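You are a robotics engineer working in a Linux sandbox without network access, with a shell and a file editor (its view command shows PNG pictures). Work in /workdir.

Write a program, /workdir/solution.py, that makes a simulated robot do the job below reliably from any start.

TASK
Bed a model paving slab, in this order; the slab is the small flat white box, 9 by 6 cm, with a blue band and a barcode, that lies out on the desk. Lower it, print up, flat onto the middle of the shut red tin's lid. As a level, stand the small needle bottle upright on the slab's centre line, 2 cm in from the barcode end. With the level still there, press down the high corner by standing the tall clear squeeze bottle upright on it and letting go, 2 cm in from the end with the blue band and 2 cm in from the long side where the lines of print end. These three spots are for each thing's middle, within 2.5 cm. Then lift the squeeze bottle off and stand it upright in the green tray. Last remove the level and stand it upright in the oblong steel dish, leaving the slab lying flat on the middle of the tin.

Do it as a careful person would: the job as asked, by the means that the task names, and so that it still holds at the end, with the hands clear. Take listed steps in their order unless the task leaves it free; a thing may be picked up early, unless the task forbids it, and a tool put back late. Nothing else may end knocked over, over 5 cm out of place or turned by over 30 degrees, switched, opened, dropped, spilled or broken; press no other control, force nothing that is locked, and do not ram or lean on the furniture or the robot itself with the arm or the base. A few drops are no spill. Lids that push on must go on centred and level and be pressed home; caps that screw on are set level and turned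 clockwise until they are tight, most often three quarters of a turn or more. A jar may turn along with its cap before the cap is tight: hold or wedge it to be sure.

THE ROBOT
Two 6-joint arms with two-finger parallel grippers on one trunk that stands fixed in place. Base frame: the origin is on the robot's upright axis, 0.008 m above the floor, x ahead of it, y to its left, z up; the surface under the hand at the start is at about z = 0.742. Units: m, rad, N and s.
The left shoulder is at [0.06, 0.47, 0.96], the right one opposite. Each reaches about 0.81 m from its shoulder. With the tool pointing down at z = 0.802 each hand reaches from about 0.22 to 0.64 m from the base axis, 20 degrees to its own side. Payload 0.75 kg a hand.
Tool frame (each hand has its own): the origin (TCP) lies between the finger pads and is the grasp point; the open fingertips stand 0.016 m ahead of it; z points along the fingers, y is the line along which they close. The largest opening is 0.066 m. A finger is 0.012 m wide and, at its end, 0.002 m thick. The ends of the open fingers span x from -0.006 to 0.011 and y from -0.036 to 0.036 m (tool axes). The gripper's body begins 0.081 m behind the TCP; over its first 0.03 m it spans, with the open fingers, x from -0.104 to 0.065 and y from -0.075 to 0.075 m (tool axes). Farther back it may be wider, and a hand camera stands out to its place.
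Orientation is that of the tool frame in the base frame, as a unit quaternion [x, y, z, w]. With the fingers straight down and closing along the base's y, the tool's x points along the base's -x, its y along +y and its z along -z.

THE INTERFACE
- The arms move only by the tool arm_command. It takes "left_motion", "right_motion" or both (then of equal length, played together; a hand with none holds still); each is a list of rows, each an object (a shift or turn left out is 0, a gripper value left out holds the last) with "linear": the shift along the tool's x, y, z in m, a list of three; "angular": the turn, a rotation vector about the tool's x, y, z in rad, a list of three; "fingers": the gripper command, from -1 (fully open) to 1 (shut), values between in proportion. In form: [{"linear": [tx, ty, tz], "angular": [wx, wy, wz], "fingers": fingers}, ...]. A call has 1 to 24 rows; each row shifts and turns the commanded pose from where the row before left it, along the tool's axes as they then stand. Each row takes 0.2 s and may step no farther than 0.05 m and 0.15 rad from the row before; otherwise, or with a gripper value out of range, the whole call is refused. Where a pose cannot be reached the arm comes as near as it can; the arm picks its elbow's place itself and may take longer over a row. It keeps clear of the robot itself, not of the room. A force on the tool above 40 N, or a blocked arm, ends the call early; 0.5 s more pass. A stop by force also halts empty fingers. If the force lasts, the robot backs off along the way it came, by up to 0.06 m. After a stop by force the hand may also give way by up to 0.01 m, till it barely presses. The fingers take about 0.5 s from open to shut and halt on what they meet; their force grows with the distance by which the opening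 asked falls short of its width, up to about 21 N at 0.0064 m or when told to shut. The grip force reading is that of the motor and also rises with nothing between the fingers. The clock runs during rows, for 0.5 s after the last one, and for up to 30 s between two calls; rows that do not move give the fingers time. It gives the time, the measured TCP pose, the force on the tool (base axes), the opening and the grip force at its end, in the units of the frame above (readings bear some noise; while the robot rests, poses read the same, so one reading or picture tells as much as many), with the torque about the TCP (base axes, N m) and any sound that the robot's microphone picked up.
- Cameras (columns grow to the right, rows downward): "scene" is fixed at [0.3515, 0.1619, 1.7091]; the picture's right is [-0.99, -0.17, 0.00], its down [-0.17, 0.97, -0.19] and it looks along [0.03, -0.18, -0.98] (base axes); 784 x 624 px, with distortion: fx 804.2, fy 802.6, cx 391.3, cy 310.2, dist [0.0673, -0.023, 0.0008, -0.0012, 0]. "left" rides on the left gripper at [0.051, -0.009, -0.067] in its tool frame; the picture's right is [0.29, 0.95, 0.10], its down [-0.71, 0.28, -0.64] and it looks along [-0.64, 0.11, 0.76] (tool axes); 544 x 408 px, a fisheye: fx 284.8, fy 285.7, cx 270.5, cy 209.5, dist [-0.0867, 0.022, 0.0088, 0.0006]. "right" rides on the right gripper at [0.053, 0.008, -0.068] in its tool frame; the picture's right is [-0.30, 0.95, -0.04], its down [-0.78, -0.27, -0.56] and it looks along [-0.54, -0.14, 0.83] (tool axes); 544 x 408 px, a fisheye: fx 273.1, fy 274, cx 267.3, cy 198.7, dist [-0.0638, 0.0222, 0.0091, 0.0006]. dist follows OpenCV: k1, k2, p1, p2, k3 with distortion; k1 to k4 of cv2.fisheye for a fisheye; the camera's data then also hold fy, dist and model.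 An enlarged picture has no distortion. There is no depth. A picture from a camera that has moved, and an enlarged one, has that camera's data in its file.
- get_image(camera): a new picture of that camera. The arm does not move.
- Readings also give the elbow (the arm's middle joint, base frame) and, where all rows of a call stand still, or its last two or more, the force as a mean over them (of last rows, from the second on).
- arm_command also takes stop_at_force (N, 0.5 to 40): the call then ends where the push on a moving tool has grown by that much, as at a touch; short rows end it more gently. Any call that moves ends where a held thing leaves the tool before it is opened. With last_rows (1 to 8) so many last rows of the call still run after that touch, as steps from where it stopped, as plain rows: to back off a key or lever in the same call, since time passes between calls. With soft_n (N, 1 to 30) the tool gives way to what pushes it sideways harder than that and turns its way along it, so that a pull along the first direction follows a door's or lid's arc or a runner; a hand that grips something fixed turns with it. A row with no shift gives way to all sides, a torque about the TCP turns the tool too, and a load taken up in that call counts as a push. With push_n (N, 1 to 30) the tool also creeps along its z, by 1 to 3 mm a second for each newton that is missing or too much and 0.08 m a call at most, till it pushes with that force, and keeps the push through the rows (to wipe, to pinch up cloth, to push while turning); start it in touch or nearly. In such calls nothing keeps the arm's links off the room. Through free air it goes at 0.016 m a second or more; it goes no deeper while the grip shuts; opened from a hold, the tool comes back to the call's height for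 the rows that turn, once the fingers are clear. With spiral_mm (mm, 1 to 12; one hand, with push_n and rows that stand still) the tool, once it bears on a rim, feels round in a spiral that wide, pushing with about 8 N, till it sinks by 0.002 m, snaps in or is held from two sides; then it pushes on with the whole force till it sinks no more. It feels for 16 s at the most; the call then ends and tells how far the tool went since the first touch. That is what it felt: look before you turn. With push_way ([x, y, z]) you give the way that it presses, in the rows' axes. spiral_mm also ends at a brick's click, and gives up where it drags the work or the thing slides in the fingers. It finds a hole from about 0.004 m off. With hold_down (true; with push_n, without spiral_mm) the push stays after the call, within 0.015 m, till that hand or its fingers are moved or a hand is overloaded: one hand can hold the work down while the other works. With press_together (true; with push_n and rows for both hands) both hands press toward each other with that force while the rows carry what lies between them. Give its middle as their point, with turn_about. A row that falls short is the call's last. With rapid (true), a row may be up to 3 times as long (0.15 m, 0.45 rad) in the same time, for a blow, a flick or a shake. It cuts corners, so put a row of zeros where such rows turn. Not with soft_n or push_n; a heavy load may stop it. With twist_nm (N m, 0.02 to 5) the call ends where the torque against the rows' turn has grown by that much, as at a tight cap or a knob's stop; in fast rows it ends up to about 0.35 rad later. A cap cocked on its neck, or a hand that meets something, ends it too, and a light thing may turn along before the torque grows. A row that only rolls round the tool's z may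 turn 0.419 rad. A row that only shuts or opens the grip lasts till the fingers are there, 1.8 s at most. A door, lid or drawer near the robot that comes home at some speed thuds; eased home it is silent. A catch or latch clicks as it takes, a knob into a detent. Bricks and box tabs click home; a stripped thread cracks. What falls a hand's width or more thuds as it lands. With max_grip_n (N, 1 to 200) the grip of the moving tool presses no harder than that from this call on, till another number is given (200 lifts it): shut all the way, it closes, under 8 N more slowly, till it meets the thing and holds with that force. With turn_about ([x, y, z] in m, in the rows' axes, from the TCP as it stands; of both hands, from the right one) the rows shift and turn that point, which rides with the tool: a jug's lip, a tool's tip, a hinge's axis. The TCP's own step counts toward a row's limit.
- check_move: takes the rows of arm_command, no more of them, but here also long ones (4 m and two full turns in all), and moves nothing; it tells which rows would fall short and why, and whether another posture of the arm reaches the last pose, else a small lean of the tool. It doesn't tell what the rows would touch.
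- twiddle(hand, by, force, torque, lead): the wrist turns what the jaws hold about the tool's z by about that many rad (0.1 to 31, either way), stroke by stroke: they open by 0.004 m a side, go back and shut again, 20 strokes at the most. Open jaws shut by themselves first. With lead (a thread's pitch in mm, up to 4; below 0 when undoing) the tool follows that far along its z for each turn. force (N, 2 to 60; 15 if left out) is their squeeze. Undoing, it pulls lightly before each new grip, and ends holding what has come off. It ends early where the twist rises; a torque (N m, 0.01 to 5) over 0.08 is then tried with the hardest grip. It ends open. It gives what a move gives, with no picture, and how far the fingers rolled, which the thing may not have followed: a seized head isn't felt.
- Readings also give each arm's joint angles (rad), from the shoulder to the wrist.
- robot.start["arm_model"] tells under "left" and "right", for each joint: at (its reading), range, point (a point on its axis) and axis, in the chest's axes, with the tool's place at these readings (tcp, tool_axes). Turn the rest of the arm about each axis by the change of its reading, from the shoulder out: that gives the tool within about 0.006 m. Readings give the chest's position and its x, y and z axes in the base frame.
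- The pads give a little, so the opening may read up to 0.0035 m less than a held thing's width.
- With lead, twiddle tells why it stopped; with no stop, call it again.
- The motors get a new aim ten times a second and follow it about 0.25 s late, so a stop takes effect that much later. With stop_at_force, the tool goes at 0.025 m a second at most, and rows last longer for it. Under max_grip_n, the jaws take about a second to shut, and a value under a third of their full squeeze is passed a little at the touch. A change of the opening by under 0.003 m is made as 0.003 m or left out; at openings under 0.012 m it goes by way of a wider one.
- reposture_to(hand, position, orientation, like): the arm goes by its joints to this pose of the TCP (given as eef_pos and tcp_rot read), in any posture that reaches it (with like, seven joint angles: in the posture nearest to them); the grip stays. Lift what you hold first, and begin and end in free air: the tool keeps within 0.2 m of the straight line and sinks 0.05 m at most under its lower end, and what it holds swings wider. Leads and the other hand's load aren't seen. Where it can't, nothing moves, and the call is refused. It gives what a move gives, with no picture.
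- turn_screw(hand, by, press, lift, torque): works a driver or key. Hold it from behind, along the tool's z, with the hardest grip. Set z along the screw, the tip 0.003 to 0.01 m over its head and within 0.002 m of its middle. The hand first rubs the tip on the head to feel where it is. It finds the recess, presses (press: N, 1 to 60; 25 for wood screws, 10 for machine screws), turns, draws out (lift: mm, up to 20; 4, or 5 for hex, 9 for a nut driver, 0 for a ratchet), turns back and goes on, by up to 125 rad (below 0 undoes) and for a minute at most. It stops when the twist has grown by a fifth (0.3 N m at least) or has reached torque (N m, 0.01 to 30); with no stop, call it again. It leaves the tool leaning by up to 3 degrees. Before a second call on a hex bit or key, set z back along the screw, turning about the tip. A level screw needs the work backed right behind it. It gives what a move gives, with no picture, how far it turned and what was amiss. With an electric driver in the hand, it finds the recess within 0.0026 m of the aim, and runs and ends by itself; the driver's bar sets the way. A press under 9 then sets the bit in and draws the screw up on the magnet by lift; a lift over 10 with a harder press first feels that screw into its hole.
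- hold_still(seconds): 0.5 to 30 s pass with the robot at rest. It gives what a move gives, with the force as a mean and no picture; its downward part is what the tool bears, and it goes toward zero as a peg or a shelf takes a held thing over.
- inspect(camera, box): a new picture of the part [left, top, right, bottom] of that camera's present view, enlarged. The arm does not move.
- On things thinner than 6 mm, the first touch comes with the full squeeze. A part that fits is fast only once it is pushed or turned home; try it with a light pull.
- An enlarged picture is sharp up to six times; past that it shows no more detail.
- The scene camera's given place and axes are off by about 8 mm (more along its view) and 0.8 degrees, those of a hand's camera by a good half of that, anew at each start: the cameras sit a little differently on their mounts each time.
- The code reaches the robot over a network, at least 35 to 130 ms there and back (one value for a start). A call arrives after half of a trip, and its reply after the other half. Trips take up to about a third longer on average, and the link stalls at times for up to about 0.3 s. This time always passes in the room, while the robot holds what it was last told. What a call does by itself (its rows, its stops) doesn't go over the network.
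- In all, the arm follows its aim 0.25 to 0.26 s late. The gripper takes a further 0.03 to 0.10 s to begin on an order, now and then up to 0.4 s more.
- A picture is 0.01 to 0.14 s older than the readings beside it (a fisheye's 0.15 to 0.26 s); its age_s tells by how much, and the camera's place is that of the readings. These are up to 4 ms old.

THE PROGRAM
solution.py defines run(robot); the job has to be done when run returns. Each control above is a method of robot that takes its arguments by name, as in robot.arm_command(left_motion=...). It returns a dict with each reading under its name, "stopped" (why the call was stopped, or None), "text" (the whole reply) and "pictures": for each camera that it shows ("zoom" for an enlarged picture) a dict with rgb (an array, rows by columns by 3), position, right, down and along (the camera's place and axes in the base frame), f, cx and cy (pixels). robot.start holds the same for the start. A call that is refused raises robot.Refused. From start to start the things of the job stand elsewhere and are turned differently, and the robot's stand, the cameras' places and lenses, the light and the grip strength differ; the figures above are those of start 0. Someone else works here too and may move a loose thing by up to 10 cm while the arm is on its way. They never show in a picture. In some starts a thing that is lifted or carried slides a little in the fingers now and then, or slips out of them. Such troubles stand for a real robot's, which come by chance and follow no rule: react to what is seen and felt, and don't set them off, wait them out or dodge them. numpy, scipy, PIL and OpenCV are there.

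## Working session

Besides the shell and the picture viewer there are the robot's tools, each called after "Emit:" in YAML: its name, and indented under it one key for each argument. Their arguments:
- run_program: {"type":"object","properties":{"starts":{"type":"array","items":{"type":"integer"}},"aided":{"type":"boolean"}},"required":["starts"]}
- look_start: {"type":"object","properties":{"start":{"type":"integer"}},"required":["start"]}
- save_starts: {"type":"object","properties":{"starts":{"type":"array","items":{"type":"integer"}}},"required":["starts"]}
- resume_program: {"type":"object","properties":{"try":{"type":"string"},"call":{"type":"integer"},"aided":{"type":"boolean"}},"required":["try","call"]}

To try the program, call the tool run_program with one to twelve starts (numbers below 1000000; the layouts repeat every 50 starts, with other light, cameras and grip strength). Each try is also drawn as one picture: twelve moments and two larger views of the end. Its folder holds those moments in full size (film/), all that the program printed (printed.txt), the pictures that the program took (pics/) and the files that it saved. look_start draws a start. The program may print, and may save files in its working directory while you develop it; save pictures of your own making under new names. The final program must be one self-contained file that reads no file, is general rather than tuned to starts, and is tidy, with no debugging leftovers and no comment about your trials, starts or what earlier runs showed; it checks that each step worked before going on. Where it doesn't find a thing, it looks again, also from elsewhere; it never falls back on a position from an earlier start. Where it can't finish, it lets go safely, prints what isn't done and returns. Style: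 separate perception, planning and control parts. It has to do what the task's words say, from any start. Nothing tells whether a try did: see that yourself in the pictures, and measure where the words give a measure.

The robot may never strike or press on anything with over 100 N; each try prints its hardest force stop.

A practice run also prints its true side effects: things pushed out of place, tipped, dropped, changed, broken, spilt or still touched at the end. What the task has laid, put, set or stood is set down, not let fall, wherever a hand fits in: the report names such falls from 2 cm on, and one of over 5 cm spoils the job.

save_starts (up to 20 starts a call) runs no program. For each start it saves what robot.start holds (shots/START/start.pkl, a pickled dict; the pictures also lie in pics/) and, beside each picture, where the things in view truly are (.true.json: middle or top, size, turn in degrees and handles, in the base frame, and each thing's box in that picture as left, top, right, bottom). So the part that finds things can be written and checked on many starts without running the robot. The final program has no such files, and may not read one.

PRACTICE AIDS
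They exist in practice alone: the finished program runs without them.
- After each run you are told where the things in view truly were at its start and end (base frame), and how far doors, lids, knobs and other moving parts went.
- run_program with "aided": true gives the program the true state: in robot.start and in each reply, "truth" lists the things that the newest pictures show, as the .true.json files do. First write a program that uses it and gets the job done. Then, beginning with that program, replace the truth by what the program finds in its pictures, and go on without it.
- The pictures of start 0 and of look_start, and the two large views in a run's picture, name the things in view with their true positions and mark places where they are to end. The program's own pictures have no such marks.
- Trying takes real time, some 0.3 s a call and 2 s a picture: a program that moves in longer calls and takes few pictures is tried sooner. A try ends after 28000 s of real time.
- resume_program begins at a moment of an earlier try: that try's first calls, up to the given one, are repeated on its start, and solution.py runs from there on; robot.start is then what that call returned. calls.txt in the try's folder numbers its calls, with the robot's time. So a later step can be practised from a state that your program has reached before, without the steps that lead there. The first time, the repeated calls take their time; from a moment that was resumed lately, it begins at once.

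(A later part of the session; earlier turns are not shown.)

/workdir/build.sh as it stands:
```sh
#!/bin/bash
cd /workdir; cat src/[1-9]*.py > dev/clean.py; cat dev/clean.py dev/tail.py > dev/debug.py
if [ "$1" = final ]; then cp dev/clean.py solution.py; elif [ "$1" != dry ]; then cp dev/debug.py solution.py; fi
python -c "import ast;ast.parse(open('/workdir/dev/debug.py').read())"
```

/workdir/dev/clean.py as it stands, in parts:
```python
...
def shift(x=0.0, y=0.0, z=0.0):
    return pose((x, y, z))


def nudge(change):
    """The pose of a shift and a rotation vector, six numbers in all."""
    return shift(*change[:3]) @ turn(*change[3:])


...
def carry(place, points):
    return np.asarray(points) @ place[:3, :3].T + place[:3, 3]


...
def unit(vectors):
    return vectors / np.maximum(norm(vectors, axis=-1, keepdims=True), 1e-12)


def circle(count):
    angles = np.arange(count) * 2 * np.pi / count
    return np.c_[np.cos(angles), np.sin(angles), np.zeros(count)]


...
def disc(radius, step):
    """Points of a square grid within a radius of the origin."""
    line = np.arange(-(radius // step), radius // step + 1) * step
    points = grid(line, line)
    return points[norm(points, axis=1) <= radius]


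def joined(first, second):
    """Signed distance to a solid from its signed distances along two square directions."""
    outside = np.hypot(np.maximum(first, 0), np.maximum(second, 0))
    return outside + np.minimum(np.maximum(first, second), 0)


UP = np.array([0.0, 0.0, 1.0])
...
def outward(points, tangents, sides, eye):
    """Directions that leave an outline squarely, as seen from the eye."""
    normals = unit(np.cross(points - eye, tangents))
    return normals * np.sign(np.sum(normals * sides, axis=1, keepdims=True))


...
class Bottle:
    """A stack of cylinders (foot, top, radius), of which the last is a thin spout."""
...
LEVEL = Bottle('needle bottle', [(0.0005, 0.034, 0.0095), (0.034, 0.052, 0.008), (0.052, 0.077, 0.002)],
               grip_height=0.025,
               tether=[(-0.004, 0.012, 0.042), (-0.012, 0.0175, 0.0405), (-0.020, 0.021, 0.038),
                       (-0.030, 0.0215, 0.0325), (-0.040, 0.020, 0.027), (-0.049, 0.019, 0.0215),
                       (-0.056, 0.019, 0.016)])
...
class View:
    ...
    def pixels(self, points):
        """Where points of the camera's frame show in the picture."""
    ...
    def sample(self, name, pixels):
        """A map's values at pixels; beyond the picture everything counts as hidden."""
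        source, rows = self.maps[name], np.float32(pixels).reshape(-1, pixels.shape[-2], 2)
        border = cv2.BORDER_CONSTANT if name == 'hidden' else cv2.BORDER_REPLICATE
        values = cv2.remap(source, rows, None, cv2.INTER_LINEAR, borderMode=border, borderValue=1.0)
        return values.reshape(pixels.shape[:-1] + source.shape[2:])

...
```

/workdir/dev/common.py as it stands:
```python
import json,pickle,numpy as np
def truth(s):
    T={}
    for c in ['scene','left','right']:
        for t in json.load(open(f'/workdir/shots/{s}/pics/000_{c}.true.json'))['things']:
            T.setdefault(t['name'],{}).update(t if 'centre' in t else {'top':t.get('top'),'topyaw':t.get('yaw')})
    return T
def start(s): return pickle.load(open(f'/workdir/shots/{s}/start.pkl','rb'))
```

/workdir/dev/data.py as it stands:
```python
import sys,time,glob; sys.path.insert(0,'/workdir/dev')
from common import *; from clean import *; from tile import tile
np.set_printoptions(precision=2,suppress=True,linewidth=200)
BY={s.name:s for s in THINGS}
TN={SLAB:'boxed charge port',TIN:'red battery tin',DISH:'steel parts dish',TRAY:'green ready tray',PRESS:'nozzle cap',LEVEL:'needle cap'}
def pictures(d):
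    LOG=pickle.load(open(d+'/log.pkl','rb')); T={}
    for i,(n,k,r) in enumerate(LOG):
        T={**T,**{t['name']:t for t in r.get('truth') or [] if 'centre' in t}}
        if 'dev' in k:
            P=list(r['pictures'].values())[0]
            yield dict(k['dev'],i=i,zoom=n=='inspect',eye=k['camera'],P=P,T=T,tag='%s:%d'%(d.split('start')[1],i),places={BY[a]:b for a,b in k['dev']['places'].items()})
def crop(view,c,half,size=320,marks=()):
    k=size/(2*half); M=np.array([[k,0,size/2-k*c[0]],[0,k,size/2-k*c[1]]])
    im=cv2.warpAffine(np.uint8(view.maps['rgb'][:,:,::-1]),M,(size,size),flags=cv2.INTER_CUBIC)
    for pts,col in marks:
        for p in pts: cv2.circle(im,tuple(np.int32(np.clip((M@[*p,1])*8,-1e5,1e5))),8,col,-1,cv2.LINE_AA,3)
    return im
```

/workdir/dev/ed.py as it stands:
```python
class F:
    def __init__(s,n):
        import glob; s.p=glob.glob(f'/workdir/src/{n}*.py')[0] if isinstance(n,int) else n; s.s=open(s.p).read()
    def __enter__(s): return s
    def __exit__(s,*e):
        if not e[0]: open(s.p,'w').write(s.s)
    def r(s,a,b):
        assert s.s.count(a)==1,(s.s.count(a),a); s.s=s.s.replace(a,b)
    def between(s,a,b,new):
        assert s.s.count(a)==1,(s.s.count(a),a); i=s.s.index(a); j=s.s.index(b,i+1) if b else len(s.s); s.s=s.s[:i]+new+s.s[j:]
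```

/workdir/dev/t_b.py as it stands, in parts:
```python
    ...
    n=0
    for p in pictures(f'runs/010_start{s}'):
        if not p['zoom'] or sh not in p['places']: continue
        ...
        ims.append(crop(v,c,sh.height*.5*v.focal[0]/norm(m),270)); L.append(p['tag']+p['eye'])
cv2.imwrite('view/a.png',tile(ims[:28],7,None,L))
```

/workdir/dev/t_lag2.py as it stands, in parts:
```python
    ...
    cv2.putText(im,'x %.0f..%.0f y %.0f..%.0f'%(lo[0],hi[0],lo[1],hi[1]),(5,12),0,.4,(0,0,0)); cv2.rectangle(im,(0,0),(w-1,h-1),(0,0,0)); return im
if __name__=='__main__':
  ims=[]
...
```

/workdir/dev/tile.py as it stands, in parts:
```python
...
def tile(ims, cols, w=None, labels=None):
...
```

View /workdir/view/press.png

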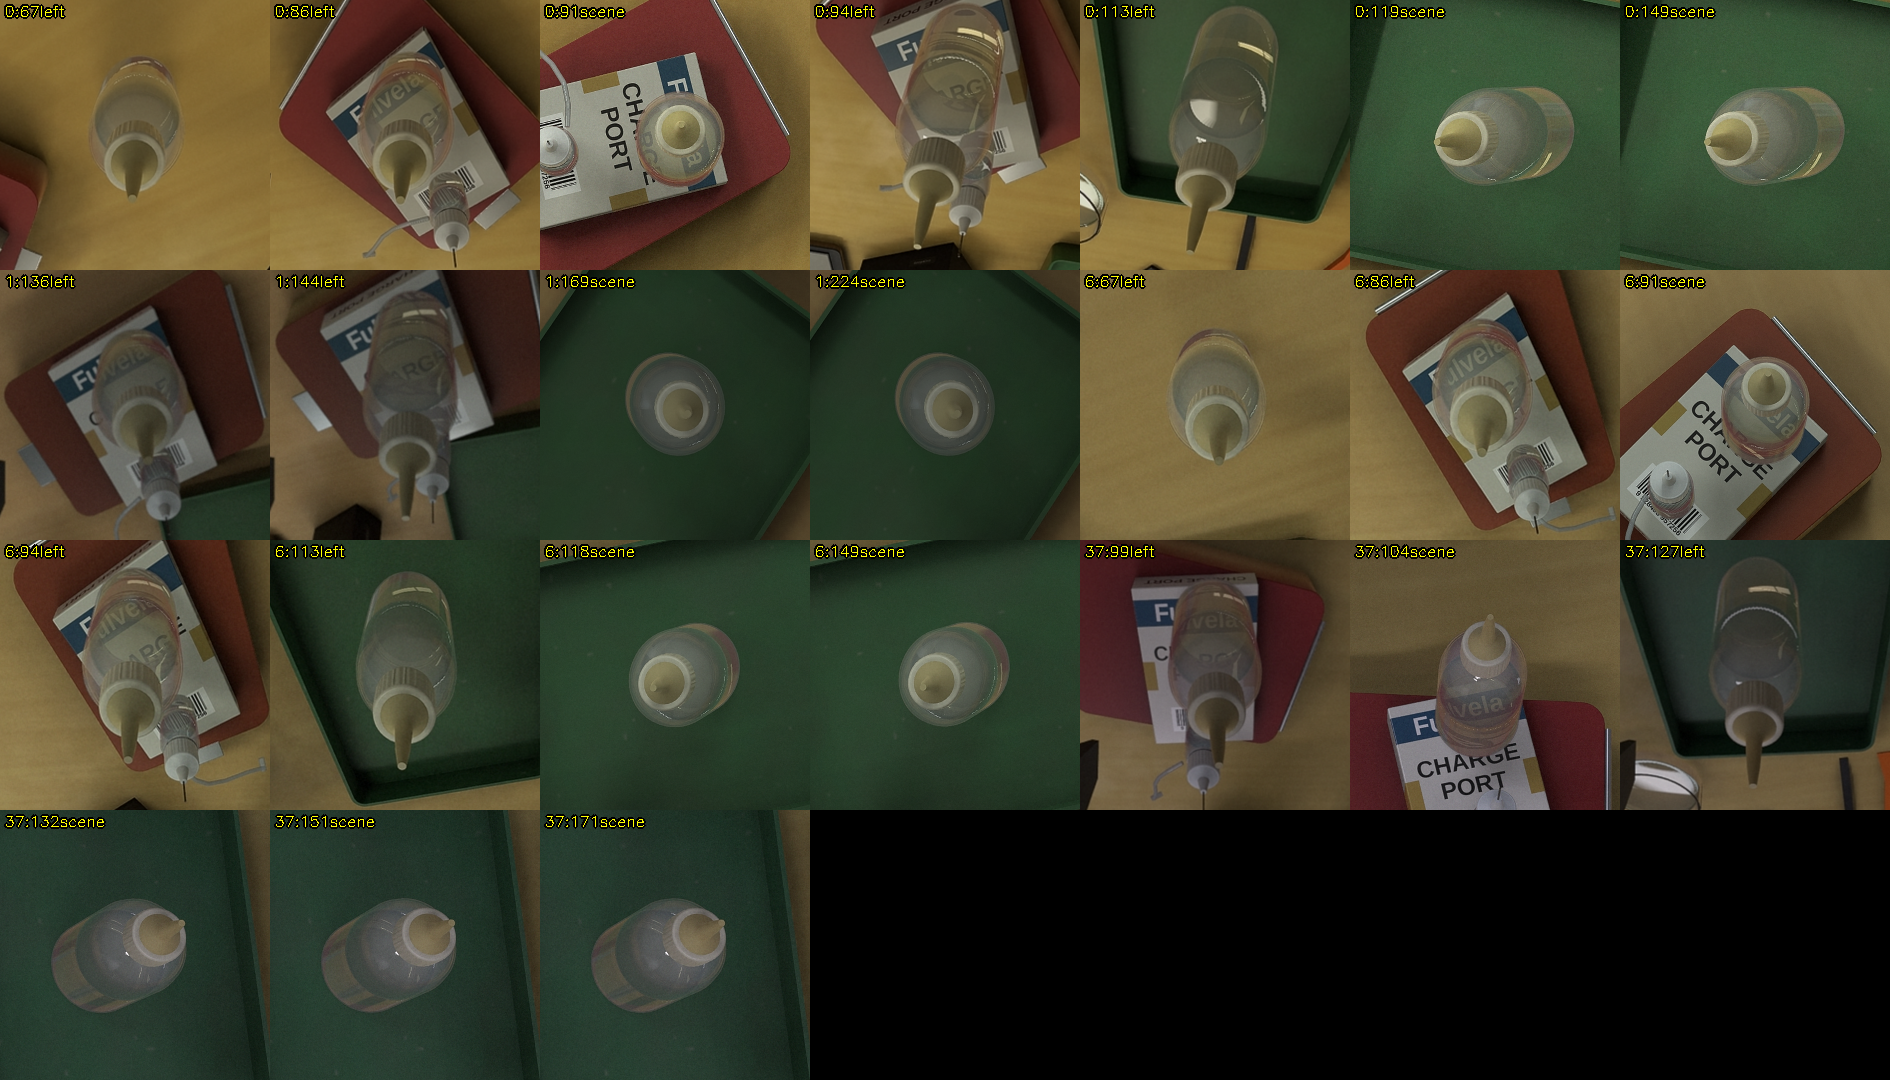

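View /workdir/view/level.png

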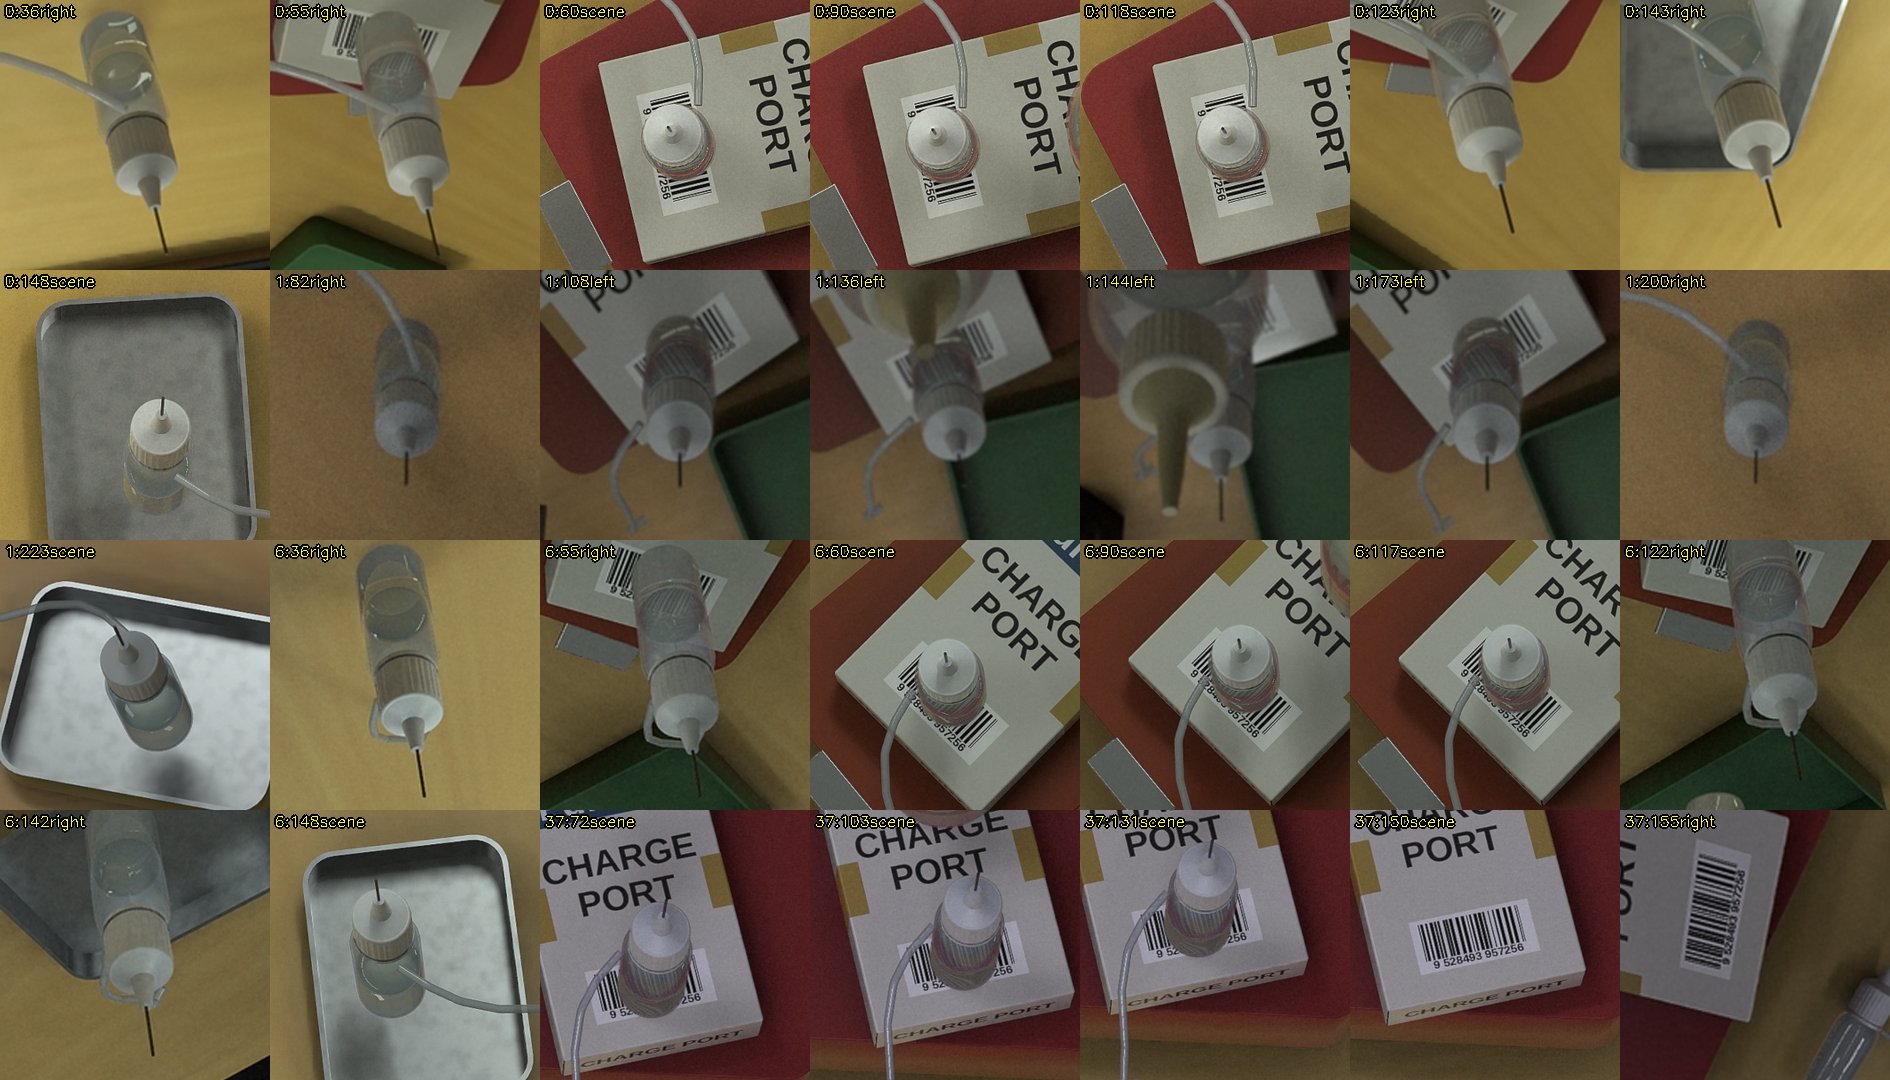

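```bash
cd /workdir && export OMP_NUM_THREADS=1 PYTHONPATH=dev && python - <<'E'
from ed import F
with F(1) as f:
    f.between('class Bottle:','SLAB = Box','''class Bottle:
    """A round thing with a profile of (height, radius) pairs; at the creases it shows rings."""

    def __init__(self, name, profile, creases, grip_height, tether=()):
        self.name, self.colour, self.contrast = name, 'pale', 0.22
        self.levels, self.radii = np.transpose(profile) / 1000
        self.creases, self.grip_height = creases, grip_height
        self.tether = np.reshape(tether, (-1, 3)) / 1000
        self.width, self.height = 2 * self.radii.max(), self.levels[-1]
        rings = [circle(8) * radius + z * UP for z, radius in zip(self.levels, self.radii)]
        self.hull = np.concatenate(rings + [self.tether])

    def outline(self, eye, fine=False):
        """Points and normals round its pale part; if fine, also round its spout and along its rings."""
        levels, radii, spacing = self.levels, self.radii, self.height / 60
        slopes = np.diff(radii) / np.diff(levels)
        horizons = np.r_[1e3 * eye[2], radii[:-1] + slopes * (eye[2] - levels[:-1]), 1e3 * (self.height - eye[2])]
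        away, found = np.hypot(*eye[:2]), []
        for index, (z, radius) in enumerate(zip(levels, radii)):
            sides = circle(int(2 * np.pi * radius / spacing))
            below, above = sides @ eye > horizons[index:index + 2, None]
            sides = sides[(below != above) | (above & (fine and index in self.creases))]
            found.append([sides * radius + z * UP, np.cross(UP, sides), sides])
            if index and abs(horizons[index]) < away:
                for angle in np.arctan2(eye[1], eye[0]) + np.arccos(horizons[index] / away) * np.array([-1, 1]):
                    side = np.array([np.cos(angle), np.sin(angle), 0])
                    foot, top = (side * radii[end] + levels[end] * UP for end in (index - 1, index))
                    count = int(norm(np.cross(top - foot, unit(eye - top))) / spacing + 0.5)
                    points = np.linspace(foot, top, 2 * count + 1)[1::2]
                    found.append(np.broadcast_arrays(points, top - foot, side))
        points, tangents, sides = np.concatenate(found, axis=1)
        normals = outward(points, tangents, sides, eye)
        past = unit(eye - points)[:, None] * np.arange(0 if fine else -0.1, 0.1, 0.002)[:, None]
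        x, y, z = np.moveaxis((points + 0.0003 * normals)[:, None] + past, -1, 0)
        kept = np.all(np.hypot(x, y) > np.interp(z, levels, radii, 0, 0) - 0.0003, axis=1, where=np.any(past, -1))
        kept &= fine | (points[:, 2] <= levels[self.creases[-1]])
        return points[kept], normals[kept]

    def beside(self, points):
        return norm(points[..., :2], axis=-1) - self.width / 2

    def distance(self, points):
        beside = norm(points[..., None, :2], axis=-1) - np.maximum(self.radii[:-1], self.radii[1:])
        body = joined(beside, np.maximum(self.levels[:-1] - points[..., 2:], points[..., 2:] - self.levels[1:]))
        return np.concatenate([body, norm(points[..., None, :] - self.tether, axis=-1)], -1).min(axis=-1)


''')
    f.between("LEVEL = Bottle(","THINGS = (",'''LEVEL = Bottle('needle bottle', [(0, 8.5), (1.5, 9.5), (34, 9.5), (37.5, 8.3), (39.9, 5.5), (40, 8), (52, 8), (54, 3),
                                 (62, 1.6), (62.1, 0.4), (77, 0.4)], creases=(5, 6), grip_height=0.025,
               tether=[(-4, 12, 42), (-12, 17.5, 40.5), (-20, 21, 38), (-30, 21.5, 32.5), (-40, 20, 27),
                       (-49, 19, 21.5), (-56, 19, 16)])
PRESS = Bottle('squeeze bottle', [(0, 17), (3, 19), (60, 19), (67, 16.5), (74.9, 8), (75, 10), (88, 10), (88.1, 7.7),
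                                  (94, 3.5), (115, 1.3)], creases=(5, 6, 7), grip_height=0.044)
''')
with F(2) as f:
    f.r("""        red, green, blue = np.log(cv2.GaussianBlur(rgb, (0, 0), 0.7) + 8).transpose(2, 0, 1)
""","""        tones = np.log(cv2.GaussianBlur(rgb, (0, 0), 0.7) + 8)
        red, green, blue = tones.transpose(2, 0, 1)
""")
    f.r("""                     'hidden': np.zeros_like(light)}""","""                     'edges': edge_directions(tones), 'hidden': np.zeros_like(light)}""")
    f.r("class View:",'''def edge_directions(tones):
    """For each pixel the doubled direction across its edge, as long as that stands out from its surroundings."""
    tones = cv2.GaussianBlur(tones + 1.0 * (tones - tones.mean(axis=2, keepdims=True)), (0, 0), 0.8)
    down, right = np.gradient(tones, axis=(0, 1))
    xx, yy, xy = (np.sum(product, axis=2) for product in (right * right, down * down, right * down))
    around = np.maximum(cv2.GaussianBlur(xx + yy, (0, 0), 2.0) * 1.5, xx + yy) + 2 * np.median(xx + yy) + 1e-9
    return cv2.GaussianBlur(np.dstack([xx - yy, 2 * xy]) / around[..., None], (0, 0), 0.8)


def doubled(directions):
    x, y = np.moveaxis(directions, -1, 0)
    return np.stack([x * x - y * y, 2 * x * y], -1)


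class View:''')
E
./build.sh dry
cat > dev/t_e.py <<'E'
from data import *
from scipy.optimize import minimize
import os
def proj(v,sh,seen):
    pts,n=sh.outline(inv(seen)[:3,3],True)
    px=v.pixels(carry(seen,pts)); nn=unit(v.pixels(carry(seen,pts+1e-3*n))-px)
    return pts,px,nn
def edge_fit(v,sh,seen,shifts):
    pts,px,nn=proj(v,sh,seen)
    P=v.pixels(np.float32(carry(seen,pts))+np.float32(shifts)[:,None])
    return np.sum(v.sample('edges',P)*doubled(nn),-1).mean(1)
def load():
    if os.path.exists('dev/zooms.pkl'): return pickle.load(open('dev/zooms.pkl','rb'))
    D=[]
    for s in (0,1,2,4,5,6,37):
        for p in pictures(f'runs/010_start{s}'):
            for sh in (LEVEL,PRESS):
                if not p['zoom'] or sh not in p['places']: continue
                v=View(p['P'],p['eye'],shrink=4); seen=inv(p['camera'])@p['places'][sh]; m=carry(seen,[0,0,sh.height*.5]); c=v.pixels(m)
                if norm(c-v.size/2)>15: continue
                D.append((sh.name,p['tag'],p['eye'],p['P'],seen))
    pickle.dump(D,open('dev/zooms.pkl','wb')); return D
def mk(P,eye,seen,sh,ppm):
    m=carry(seen,[0,0,sh.height*.5]); return View(P,eye,shrink=max(1,P['f']/norm(m)/ppm))
if __name__=='__main__':
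    sh=eval(sys.argv[1]); ppm=float(sys.argv[2]); ims=[];L=[];out=[]
    for name,tag,eye,P,seen in load():
        if name!=sh.name: continue
        v=mk(P,eye,seen,sh,ppm); t=time.time()
        d=disc(0.03,0.0007); S=d@seen[:3,:2].T; sc=edge_fit(v,sh,seen,S); b=sc.argmax(); sec=sc[norm(d-d[b],axis=1)>0.005].max()
        s1=shift(*S[b])@seen
        r=minimize(lambda x:-edge_fit(v,sh,s1@nudge(np.r_[x[:3]*1e-3,x[3:]*1e-2,0]),np.zeros((1,3)))[0]+0.003*(x[2]**2/9+x[3]**2+x[4]**2),np.zeros(5),method='Nelder-Mead',options=dict(initial_simplex=np.r_[np.zeros((1,5)),np.diag([.5,.5,2,.5,.5])],maxfev=150))
        s2=s1@nudge(np.r_[r.x[:3]*1e-3,r.x[3:]*1e-2,0])
        print(tag,eye,P['rgb'].shape[:2],v.size,'best %.2f second %.2f refined %.2f'%(sc[b],sec,-r.fun),d[b]*1e3,r.x[2:])
        m=carry(s2,[0,0,sh.height*.55]); ims.append(crop(v,v.pixels(m),sh.height*.5*v.focal[0]/norm(m),380,[(proj(v,sh,s2)[1],(0,0,255))])); L.append(tag+eye)
        out.append((tag,s2,-r.fun))
    pickle.dump(out,open('dev/fit_%s.pkl'%sys.argv[1],'wb'))
    k=max(1,len(ims)//15); cv2.imwrite('view/a.png',tile(ims[::k][:15],5,None,L[::k]))
E
python dev/t_e.py LEVEL 3000
```

```text
Traceback (most recent call last):
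  File "/workdir/dev/t_e.py", line 1, in <module>
    from data import *
  File "/workdir/dev/data.py", line 2, in <module>
    from common import *; from clean import *; from tile import tile
                          ^^^^^^^^^^^^^^^^^^^
  File "/workdir/dev/clean.py", line 12, in <module>
    import cv2
ModuleNotFoundError: No module named 'cv2'
```

View /workdir/view/a.png

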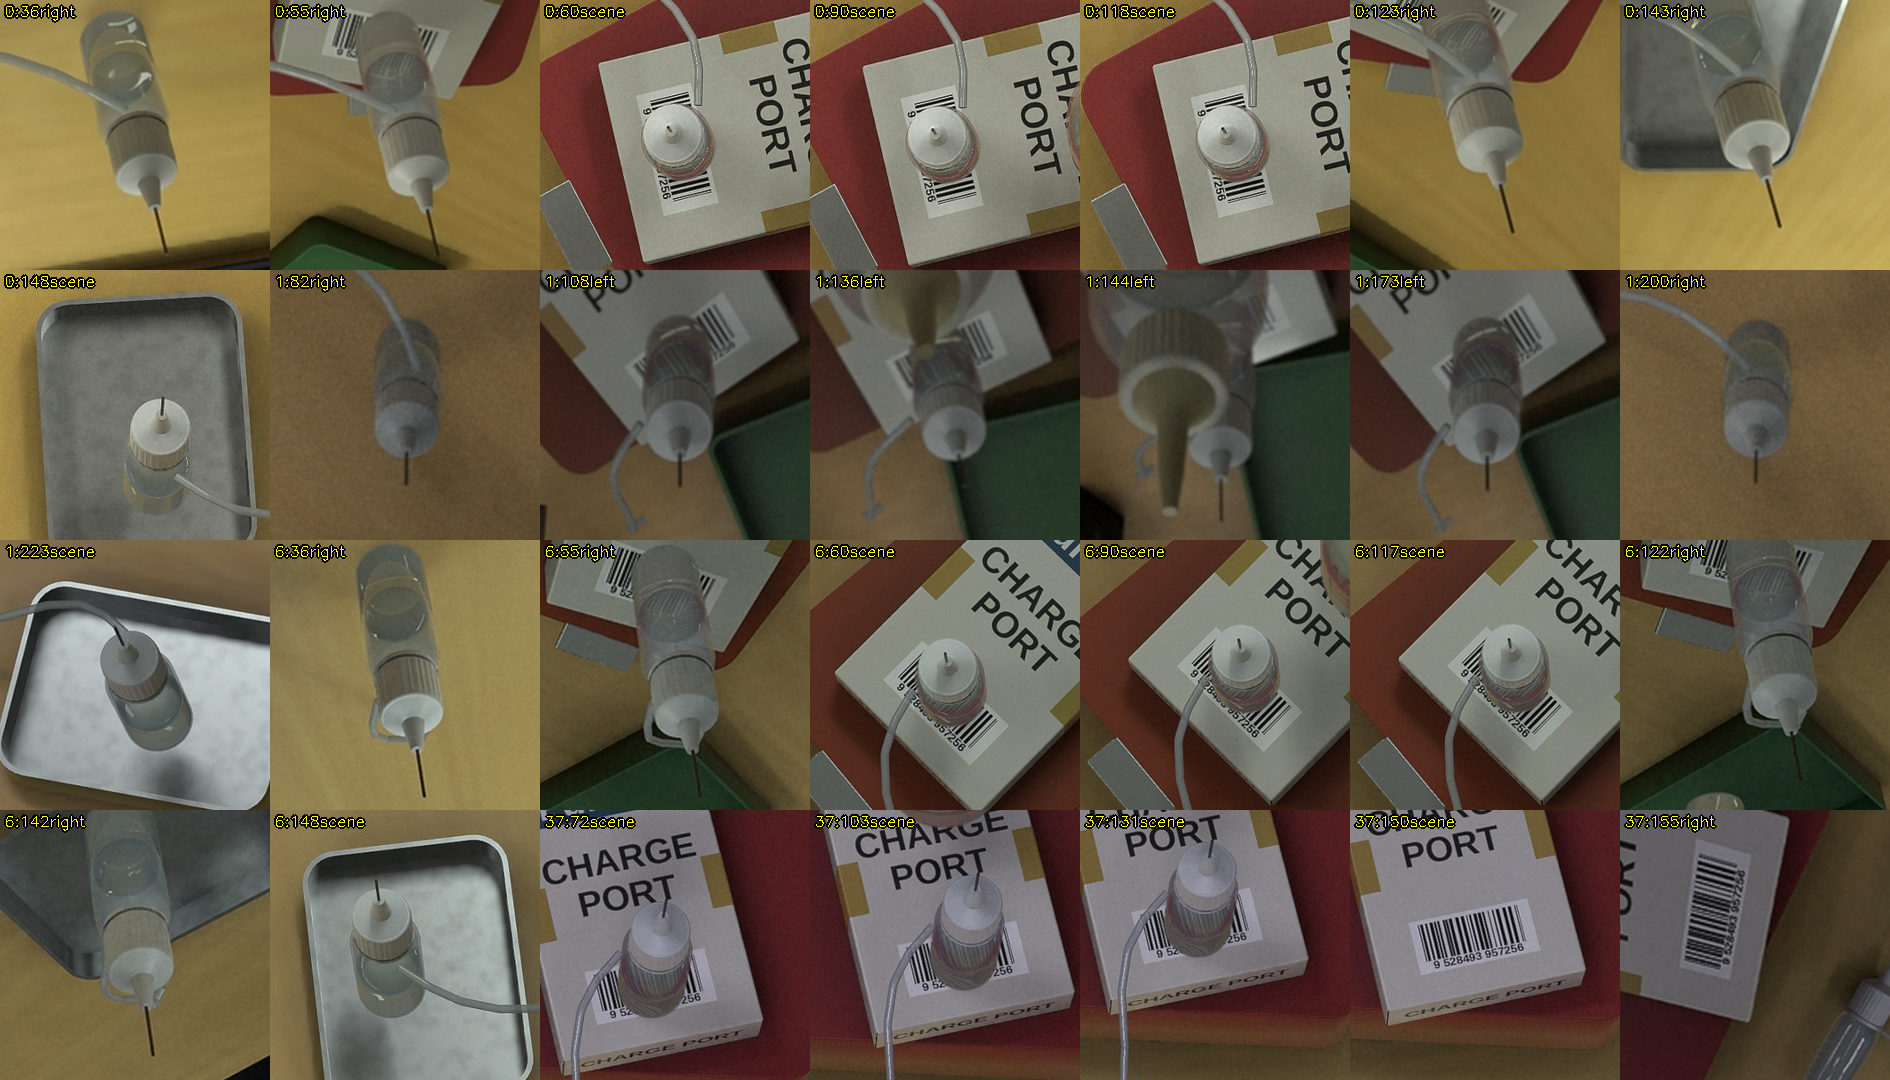

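```bash
cd /workdir && export OMP_NUM_THREADS=1 && python dev/t_e.py LEVEL 3000 | awk 'NR%2==0'
```

```text
0:55 right (544, 544) [544 544] best 0.46 second 0.27 refined 0.54 [ 1.4 -0.7] [ 3.59 -0.16  1.12]
0:90 scene (630, 784) [597 480] best 0.52 second 0.24 refined 0.55 [ 0.  -2.1] [ 0.67  0.08 -0.06]
0:123 right (544, 544) [544 544] best 0.44 second 0.30 refined 0.50 [-4.2  9.1] [ 2.62 -1.53 -0.45]
0:148 scene (630, 784) [594 478] best 0.48 second 0.20 refined 0.52 [-6.3 11.2] [-0.06  0.91 -0.53]
1:82 right (544, 544) [544 544] best 0.50 second 0.26 refined 0.57 [0.7 0. ] [ 4.65 -0.33 -0.26]
1:108 left (544, 544) [544 544] best 0.46 second 0.23 refined 0.56 [ 0.  -0.7] [ 3.32 -0.4  -0.56]
1:136 left (544, 544) [544 544] best 0.41 second 0.26 refined 0.44 [-1.4 -1.4] [ 1.43 -0.3  -0.79]
1:144 left (544, 544) [544 544] best 0.30 second 0.20 refined 0.32 [-2.8 -2.1] [ 1.77 -0.43 -0.39]
1:173 left (544, 544) [544 544] best 0.49 second 0.25 refined 0.56 [-0.7  0. ] [ 3.21 -0.15 -0.66]
1:200 right (544, 544) [544 544] best 0.51 second 0.26 refined 0.58 [0.7 0. ] [4.17 0.21 0.29]
1:223 scene (630, 784) [592 475] best 0.51 second 0.36 refined 0.63 [0.7 0. ] [ 7.2  -1.67 -1.32]
2:49 right (544, 544) [544 544] best 0.65 second 0.42 refined 0.72 [ 0.7 -0.7] [ 2.23 -0.5  -0.29]
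2:67 right (544, 544) [544 544] best 0.63 second 0.44 refined 0.72 [ 0.  -0.7] [ 2.92 -0.18  0.09]
4:59 right (544, 544) [544 544] best 0.44 second 0.25 refined 0.49 [-0.7  0.7] [ 3.47 -0.27 -1.37]
4:93 scene (630, 784) [594 477] best 0.39 second 0.23 refined 0.41 [-3.5 -0.7] [0.43 0.1  0.27]
4:99 scene (630, 784) [599 481] best 0.38 second 0.23 refined 0.42 [-4.9  0. ] [0.44 0.35 0.35]
5:40 right (544, 544) [544 544] best 0.59 second 0.40 refined 0.70 [ 0.7 -0.7] [ 2.9  -0.65 -0.6 ]
6:36 right (544, 544) [544 544] best 0.57 second 0.35 refined 0.66 [0. 0.] [ 2.64 -0.8  -1.06]
6:60 scene (630, 784) [594 478] best 0.53 second 0.24 refined 0.58 [ 0.  -1.4] [1.13 0.12 0.09]
6:117 scene (630, 784) [595 478] best 0.54 second 0.25 refined 0.56 [-0.7 -9.1] [ 0.86 -0.11  0.11]
6:142 right (544, 544) [544 544] best 0.46 second 0.29 refined 0.60 [ 3.5 -4.9] [4.38 0.53 0.06]
37:47 right (544, 544) [544 544] best 0.54 second 0.25 refined 0.61 [0. 0.] [ 3.27  0.43 -0.28]
37:103 scene (630, 784) [598 481] best 0.45 second 0.21 refined 0.49 [-9.8  4.2] [ 0.13  0.14 -0.91]
37:150 scene (630, 784) [597 480] best 0.15 second 0.15 refined 0.16 [ 3.5 -9.8] [-0.14  0.58  0.26]
37:170 scene (630, 784) [597 480] best 0.15 second 0.15 refined 0.16 [ 3.5 -9.8] [ 0.95 -0.03  0.04]
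```

View /workdir/view/a.png

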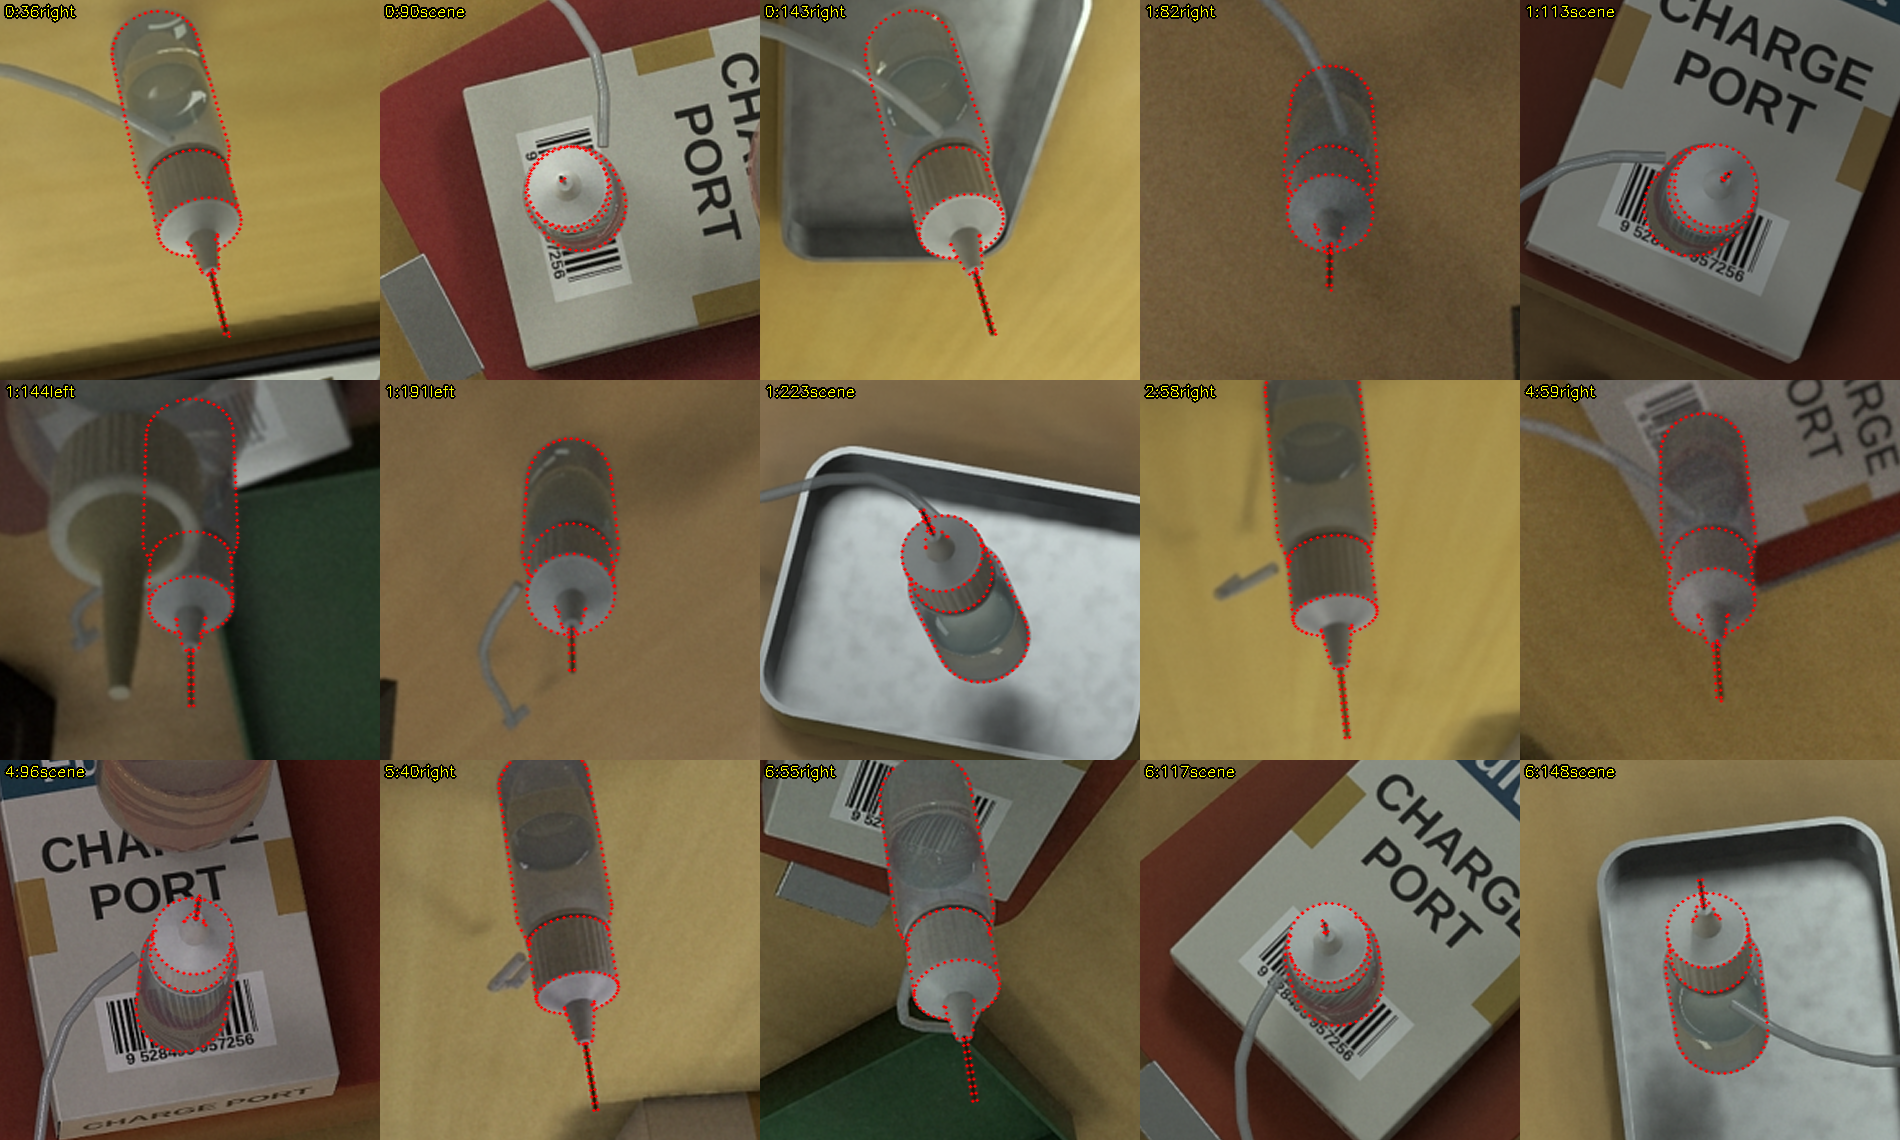

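```bash
cd /workdir && export OMP_NUM_THREADS=1 && python dev/t_e.py PRESS 2000 | awk 'NR%3==0'; cp view/a.png view/b.png
cat > dev/t_prof.py <<'E'
from t_e import *
from scipy.optimize import least_squares
which=sys.argv[1]; sh=eval(which); ppm=3000 if sh is LEVEL else 2000
fits={t:(s,c) for t,s,c in pickle.load(open('dev/fit_%s.pkl'%which,'rb'))}
V=[[mk(P,eye,seen,sh,ppm),fits[tag][0],fits[tag][0],seen] for name,tag,eye,P,seen in load() if name==sh.name and fits[tag][1]>0.33]
for v in V: v[0].maps={'edges':v[0].maps['edges']}
V=V[::max(1,len(V)//20)]
prof=np.c_[sh.levels,sh.radii]*1e3
if sh is LEVEL: prof[:3,1]+=0.6; prof[5:7,1]=8.2
def B(p): return Bottle('x',p,sh.creases,0)
def sc(v,b,seen):
    pts,px,nn=proj(v,b,seen); return np.sum(v.sample('edges',px)*doubled(nn),-1).mean()
def total(p):
    if np.any(np.diff(p[:,0])<=0) or p[:,1].min()<0.2: return -1
    b=B(p); return np.mean([sc(v,b,s) for v,s,_,_ in V])
if sh is LEVEL: groups=[([0],0),([0],1),([1],0),([2],0),([3],0),([3],1),([4],1),([4,5],0),([5,6],1),([6],1),([6],0),([7],0),([7],1),([8,9],0),([8],1),([9,10],1)]
else: groups=[([0],0),([0],1),([1],0),([2],0),([3],0),([3],1),([4],1),([4,5],0),([5,6],1),([6],1),([6,7],0),([7],0),([7],1),([8],0),([8],1),([9],1)]
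for it in range(4):
    b=B(prof); Z=[]
    for e in V:
        v,s,_,s0=e; pts,px,nn=proj(v,b,s); dd=doubled(nn)
        def f(x):
            q=s@nudge(np.r_[x[:3]*1e-3,x[3:]*1e-2,0]); return -np.sum(v.sample('edges',v.pixels(carry(q,pts)))*dd,-1).mean()
        ray=unit(inv(s)[:3,3]-[0,0,sh.height/2]); sx=np.r_[np.zeros((1,5)),np.diag([.3,.3,1,.5,.5])]; sx[3,:3]=ray*2
        r=minimize(f,np.zeros(5),method='Nelder-Mead',options=dict(initial_simplex=sx,maxfev=300)); e[1]=s@nudge(np.r_[r.x[:3]*1e-3,r.x[3:]*1e-2,0]); Z.append(norm(e[1][:3,3])/norm(s0[:3,3]))
    best=total(prof)
    for idx,c in groups:
        for st in (1,0.5,0.2):
            for sg in (1,-1):
                p=prof.copy(); p[idx,c]+=sg*st; t=total(p)
                if t>best+3e-4: best,prof=t,p; break
    print(round(best,3),'dist ratio',np.percentile(Z,[25,50,75]).round(3).tolist(),prof.round(1).tolist(),flush=True)
E
(python dev/t_prof.py LEVEL > /tmp/l.txt &  python dev/t_prof.py PRESS > /tmp/p.txt; wait); cat /tmp/l.txt /tmp/p.txt
```

```text
0:91 scene (630, 784) [397 319] best 0.54 second 0.24 refined 0.58 [-2.1  0. ] [-0.13 -0.45  0.51]
0:119 scene (630, 784) [394 316] best 0.72 second 0.17 refined 0.74 [-0.7  0.7] [-0.65 -0.1  -0.27]
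1:136 left (544, 544) [440 440] best 0.46 second 0.23 refined 0.55 [-1.4  2.1] [-0.27  0.45 -1.8 ]
1:163 left (544, 544) [438 438] best 0.58 second 0.23 refined 0.69 [-0.7  0.7] [3.14 0.1  0.05]
1:224 scene (630, 784) [391 314] best 0.76 second 0.24 refined 0.82 [0.  0.7] [ 0.73  0.94 -0.51]
4:94 scene (630, 784) [397 319] best 0.54 second 0.20 refined 0.59 [-1.4  2.1] [0.08 0.7  0.67]
4:103 scene (630, 784) [398 320] best 0.57 second 0.20 refined 0.60 [ 0.7 -0.7] [-0.1   0.45  0.7 ]
6:91 scene (630, 784) [397 319] best 0.52 second 0.24 refined 0.58 [-4.9  0.7] [-0.97 -1.57 -0.12]
6:118 scene (630, 784) [392 315] best 0.67 second 0.26 refined 0.74 [0.  0.7] [-2.72 -0.58 -0.72]
37:104 scene (630, 784) [398 320] best 0.57 second 0.24 refined 0.60 [-2.1  0.7] [-0.26  0.56  0.46]
37:132 scene (630, 784) [396 318] best 0.67 second 0.19 refined 0.72 [ 0.7 -0.7] [0.95 0.31 0.25]
0.596 dist ratio [0.995, 0.999, 1.001] [[-0.2, 9.1], [1.5, 10.1], [33.0, 10.1], [38.7, 8.3], [38.9, 5.5], [39.0, 8.2], [52.0, 8.2], [54.5, 3.0], [62.5, 1.4], [62.6, 0.6], [77.0, 0.6]]
0.602 dist ratio [0.994, 1.0, 1.004] [[-0.2, 9.1], [1.5, 10.1], [31.8, 10.1], [38.7, 8.3], [38.9, 5.5], [39.0, 8.2], [52.2, 8.2], [54.5, 3.0], [62.5, 1.4], [62.6, 0.6], [77.0, 0.6]]
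0.605 dist ratio [0.993, 0.998, 1.006] [[-0.2, 9.1], [1.5, 10.1], [31.8, 10.1], [38.7, 8.3], [38.9, 5.5], [39.0, 8.2], [52.2, 8.2], [54.5, 3.0], [62.5, 1.4], [62.6, 0.6], [77.0, 0.6]]
0.606 dist ratio [0.993, 0.996, 1.006] [[-0.2, 9.1], [1.5, 10.1], [31.8, 10.1], [38.7, 8.3], [38.9, 5.5], [39.0, 8.2], [52.2, 8.2], [54.5, 3.0], [63.0, 1.4], [63.1, 0.6], [77.0, 0.6]]
0.683 dist ratio [0.994, 0.999, 1.001] [[0.0, 17.0], [3.0, 19.0], [59.0, 19.0], [67.0, 16.5], [74.4, 8.0], [74.5, 10.2], [88.2, 10.2], [88.3, 7.7], [94.0, 3.3], [115.0, 1.3]]
0.687 dist ratio [0.996, 0.999, 1.003] [[0.0, 18.0], [3.0, 19.0], [59.0, 19.0], [67.0, 16.5], [74.9, 8.0], [75.0, 10.2], [88.2, 10.2], [88.3, 7.7], [94.7, 3.3], [115.0, 1.3]]
0.688 dist ratio [0.997, 0.999, 1.002] [[0.0, 18.0], [3.0, 19.0], [59.0, 19.0], [67.0, 16.5], [74.9, 8.0], [75.0, 10.2], [88.2, 10.2], [88.3, 7.7], [94.7, 3.3], [115.0, 1.3]]
0.688 dist ratio [0.997, 0.999, 1.003] [[0.0, 18.0], [3.0, 19.0], [59.0, 19.0], [67.0, 16.5], [74.9, 8.0], [75.0, 10.2], [88.2, 10.2], [88.3, 7.7], [94.7, 3.3], [115.0, 1.3]]
```

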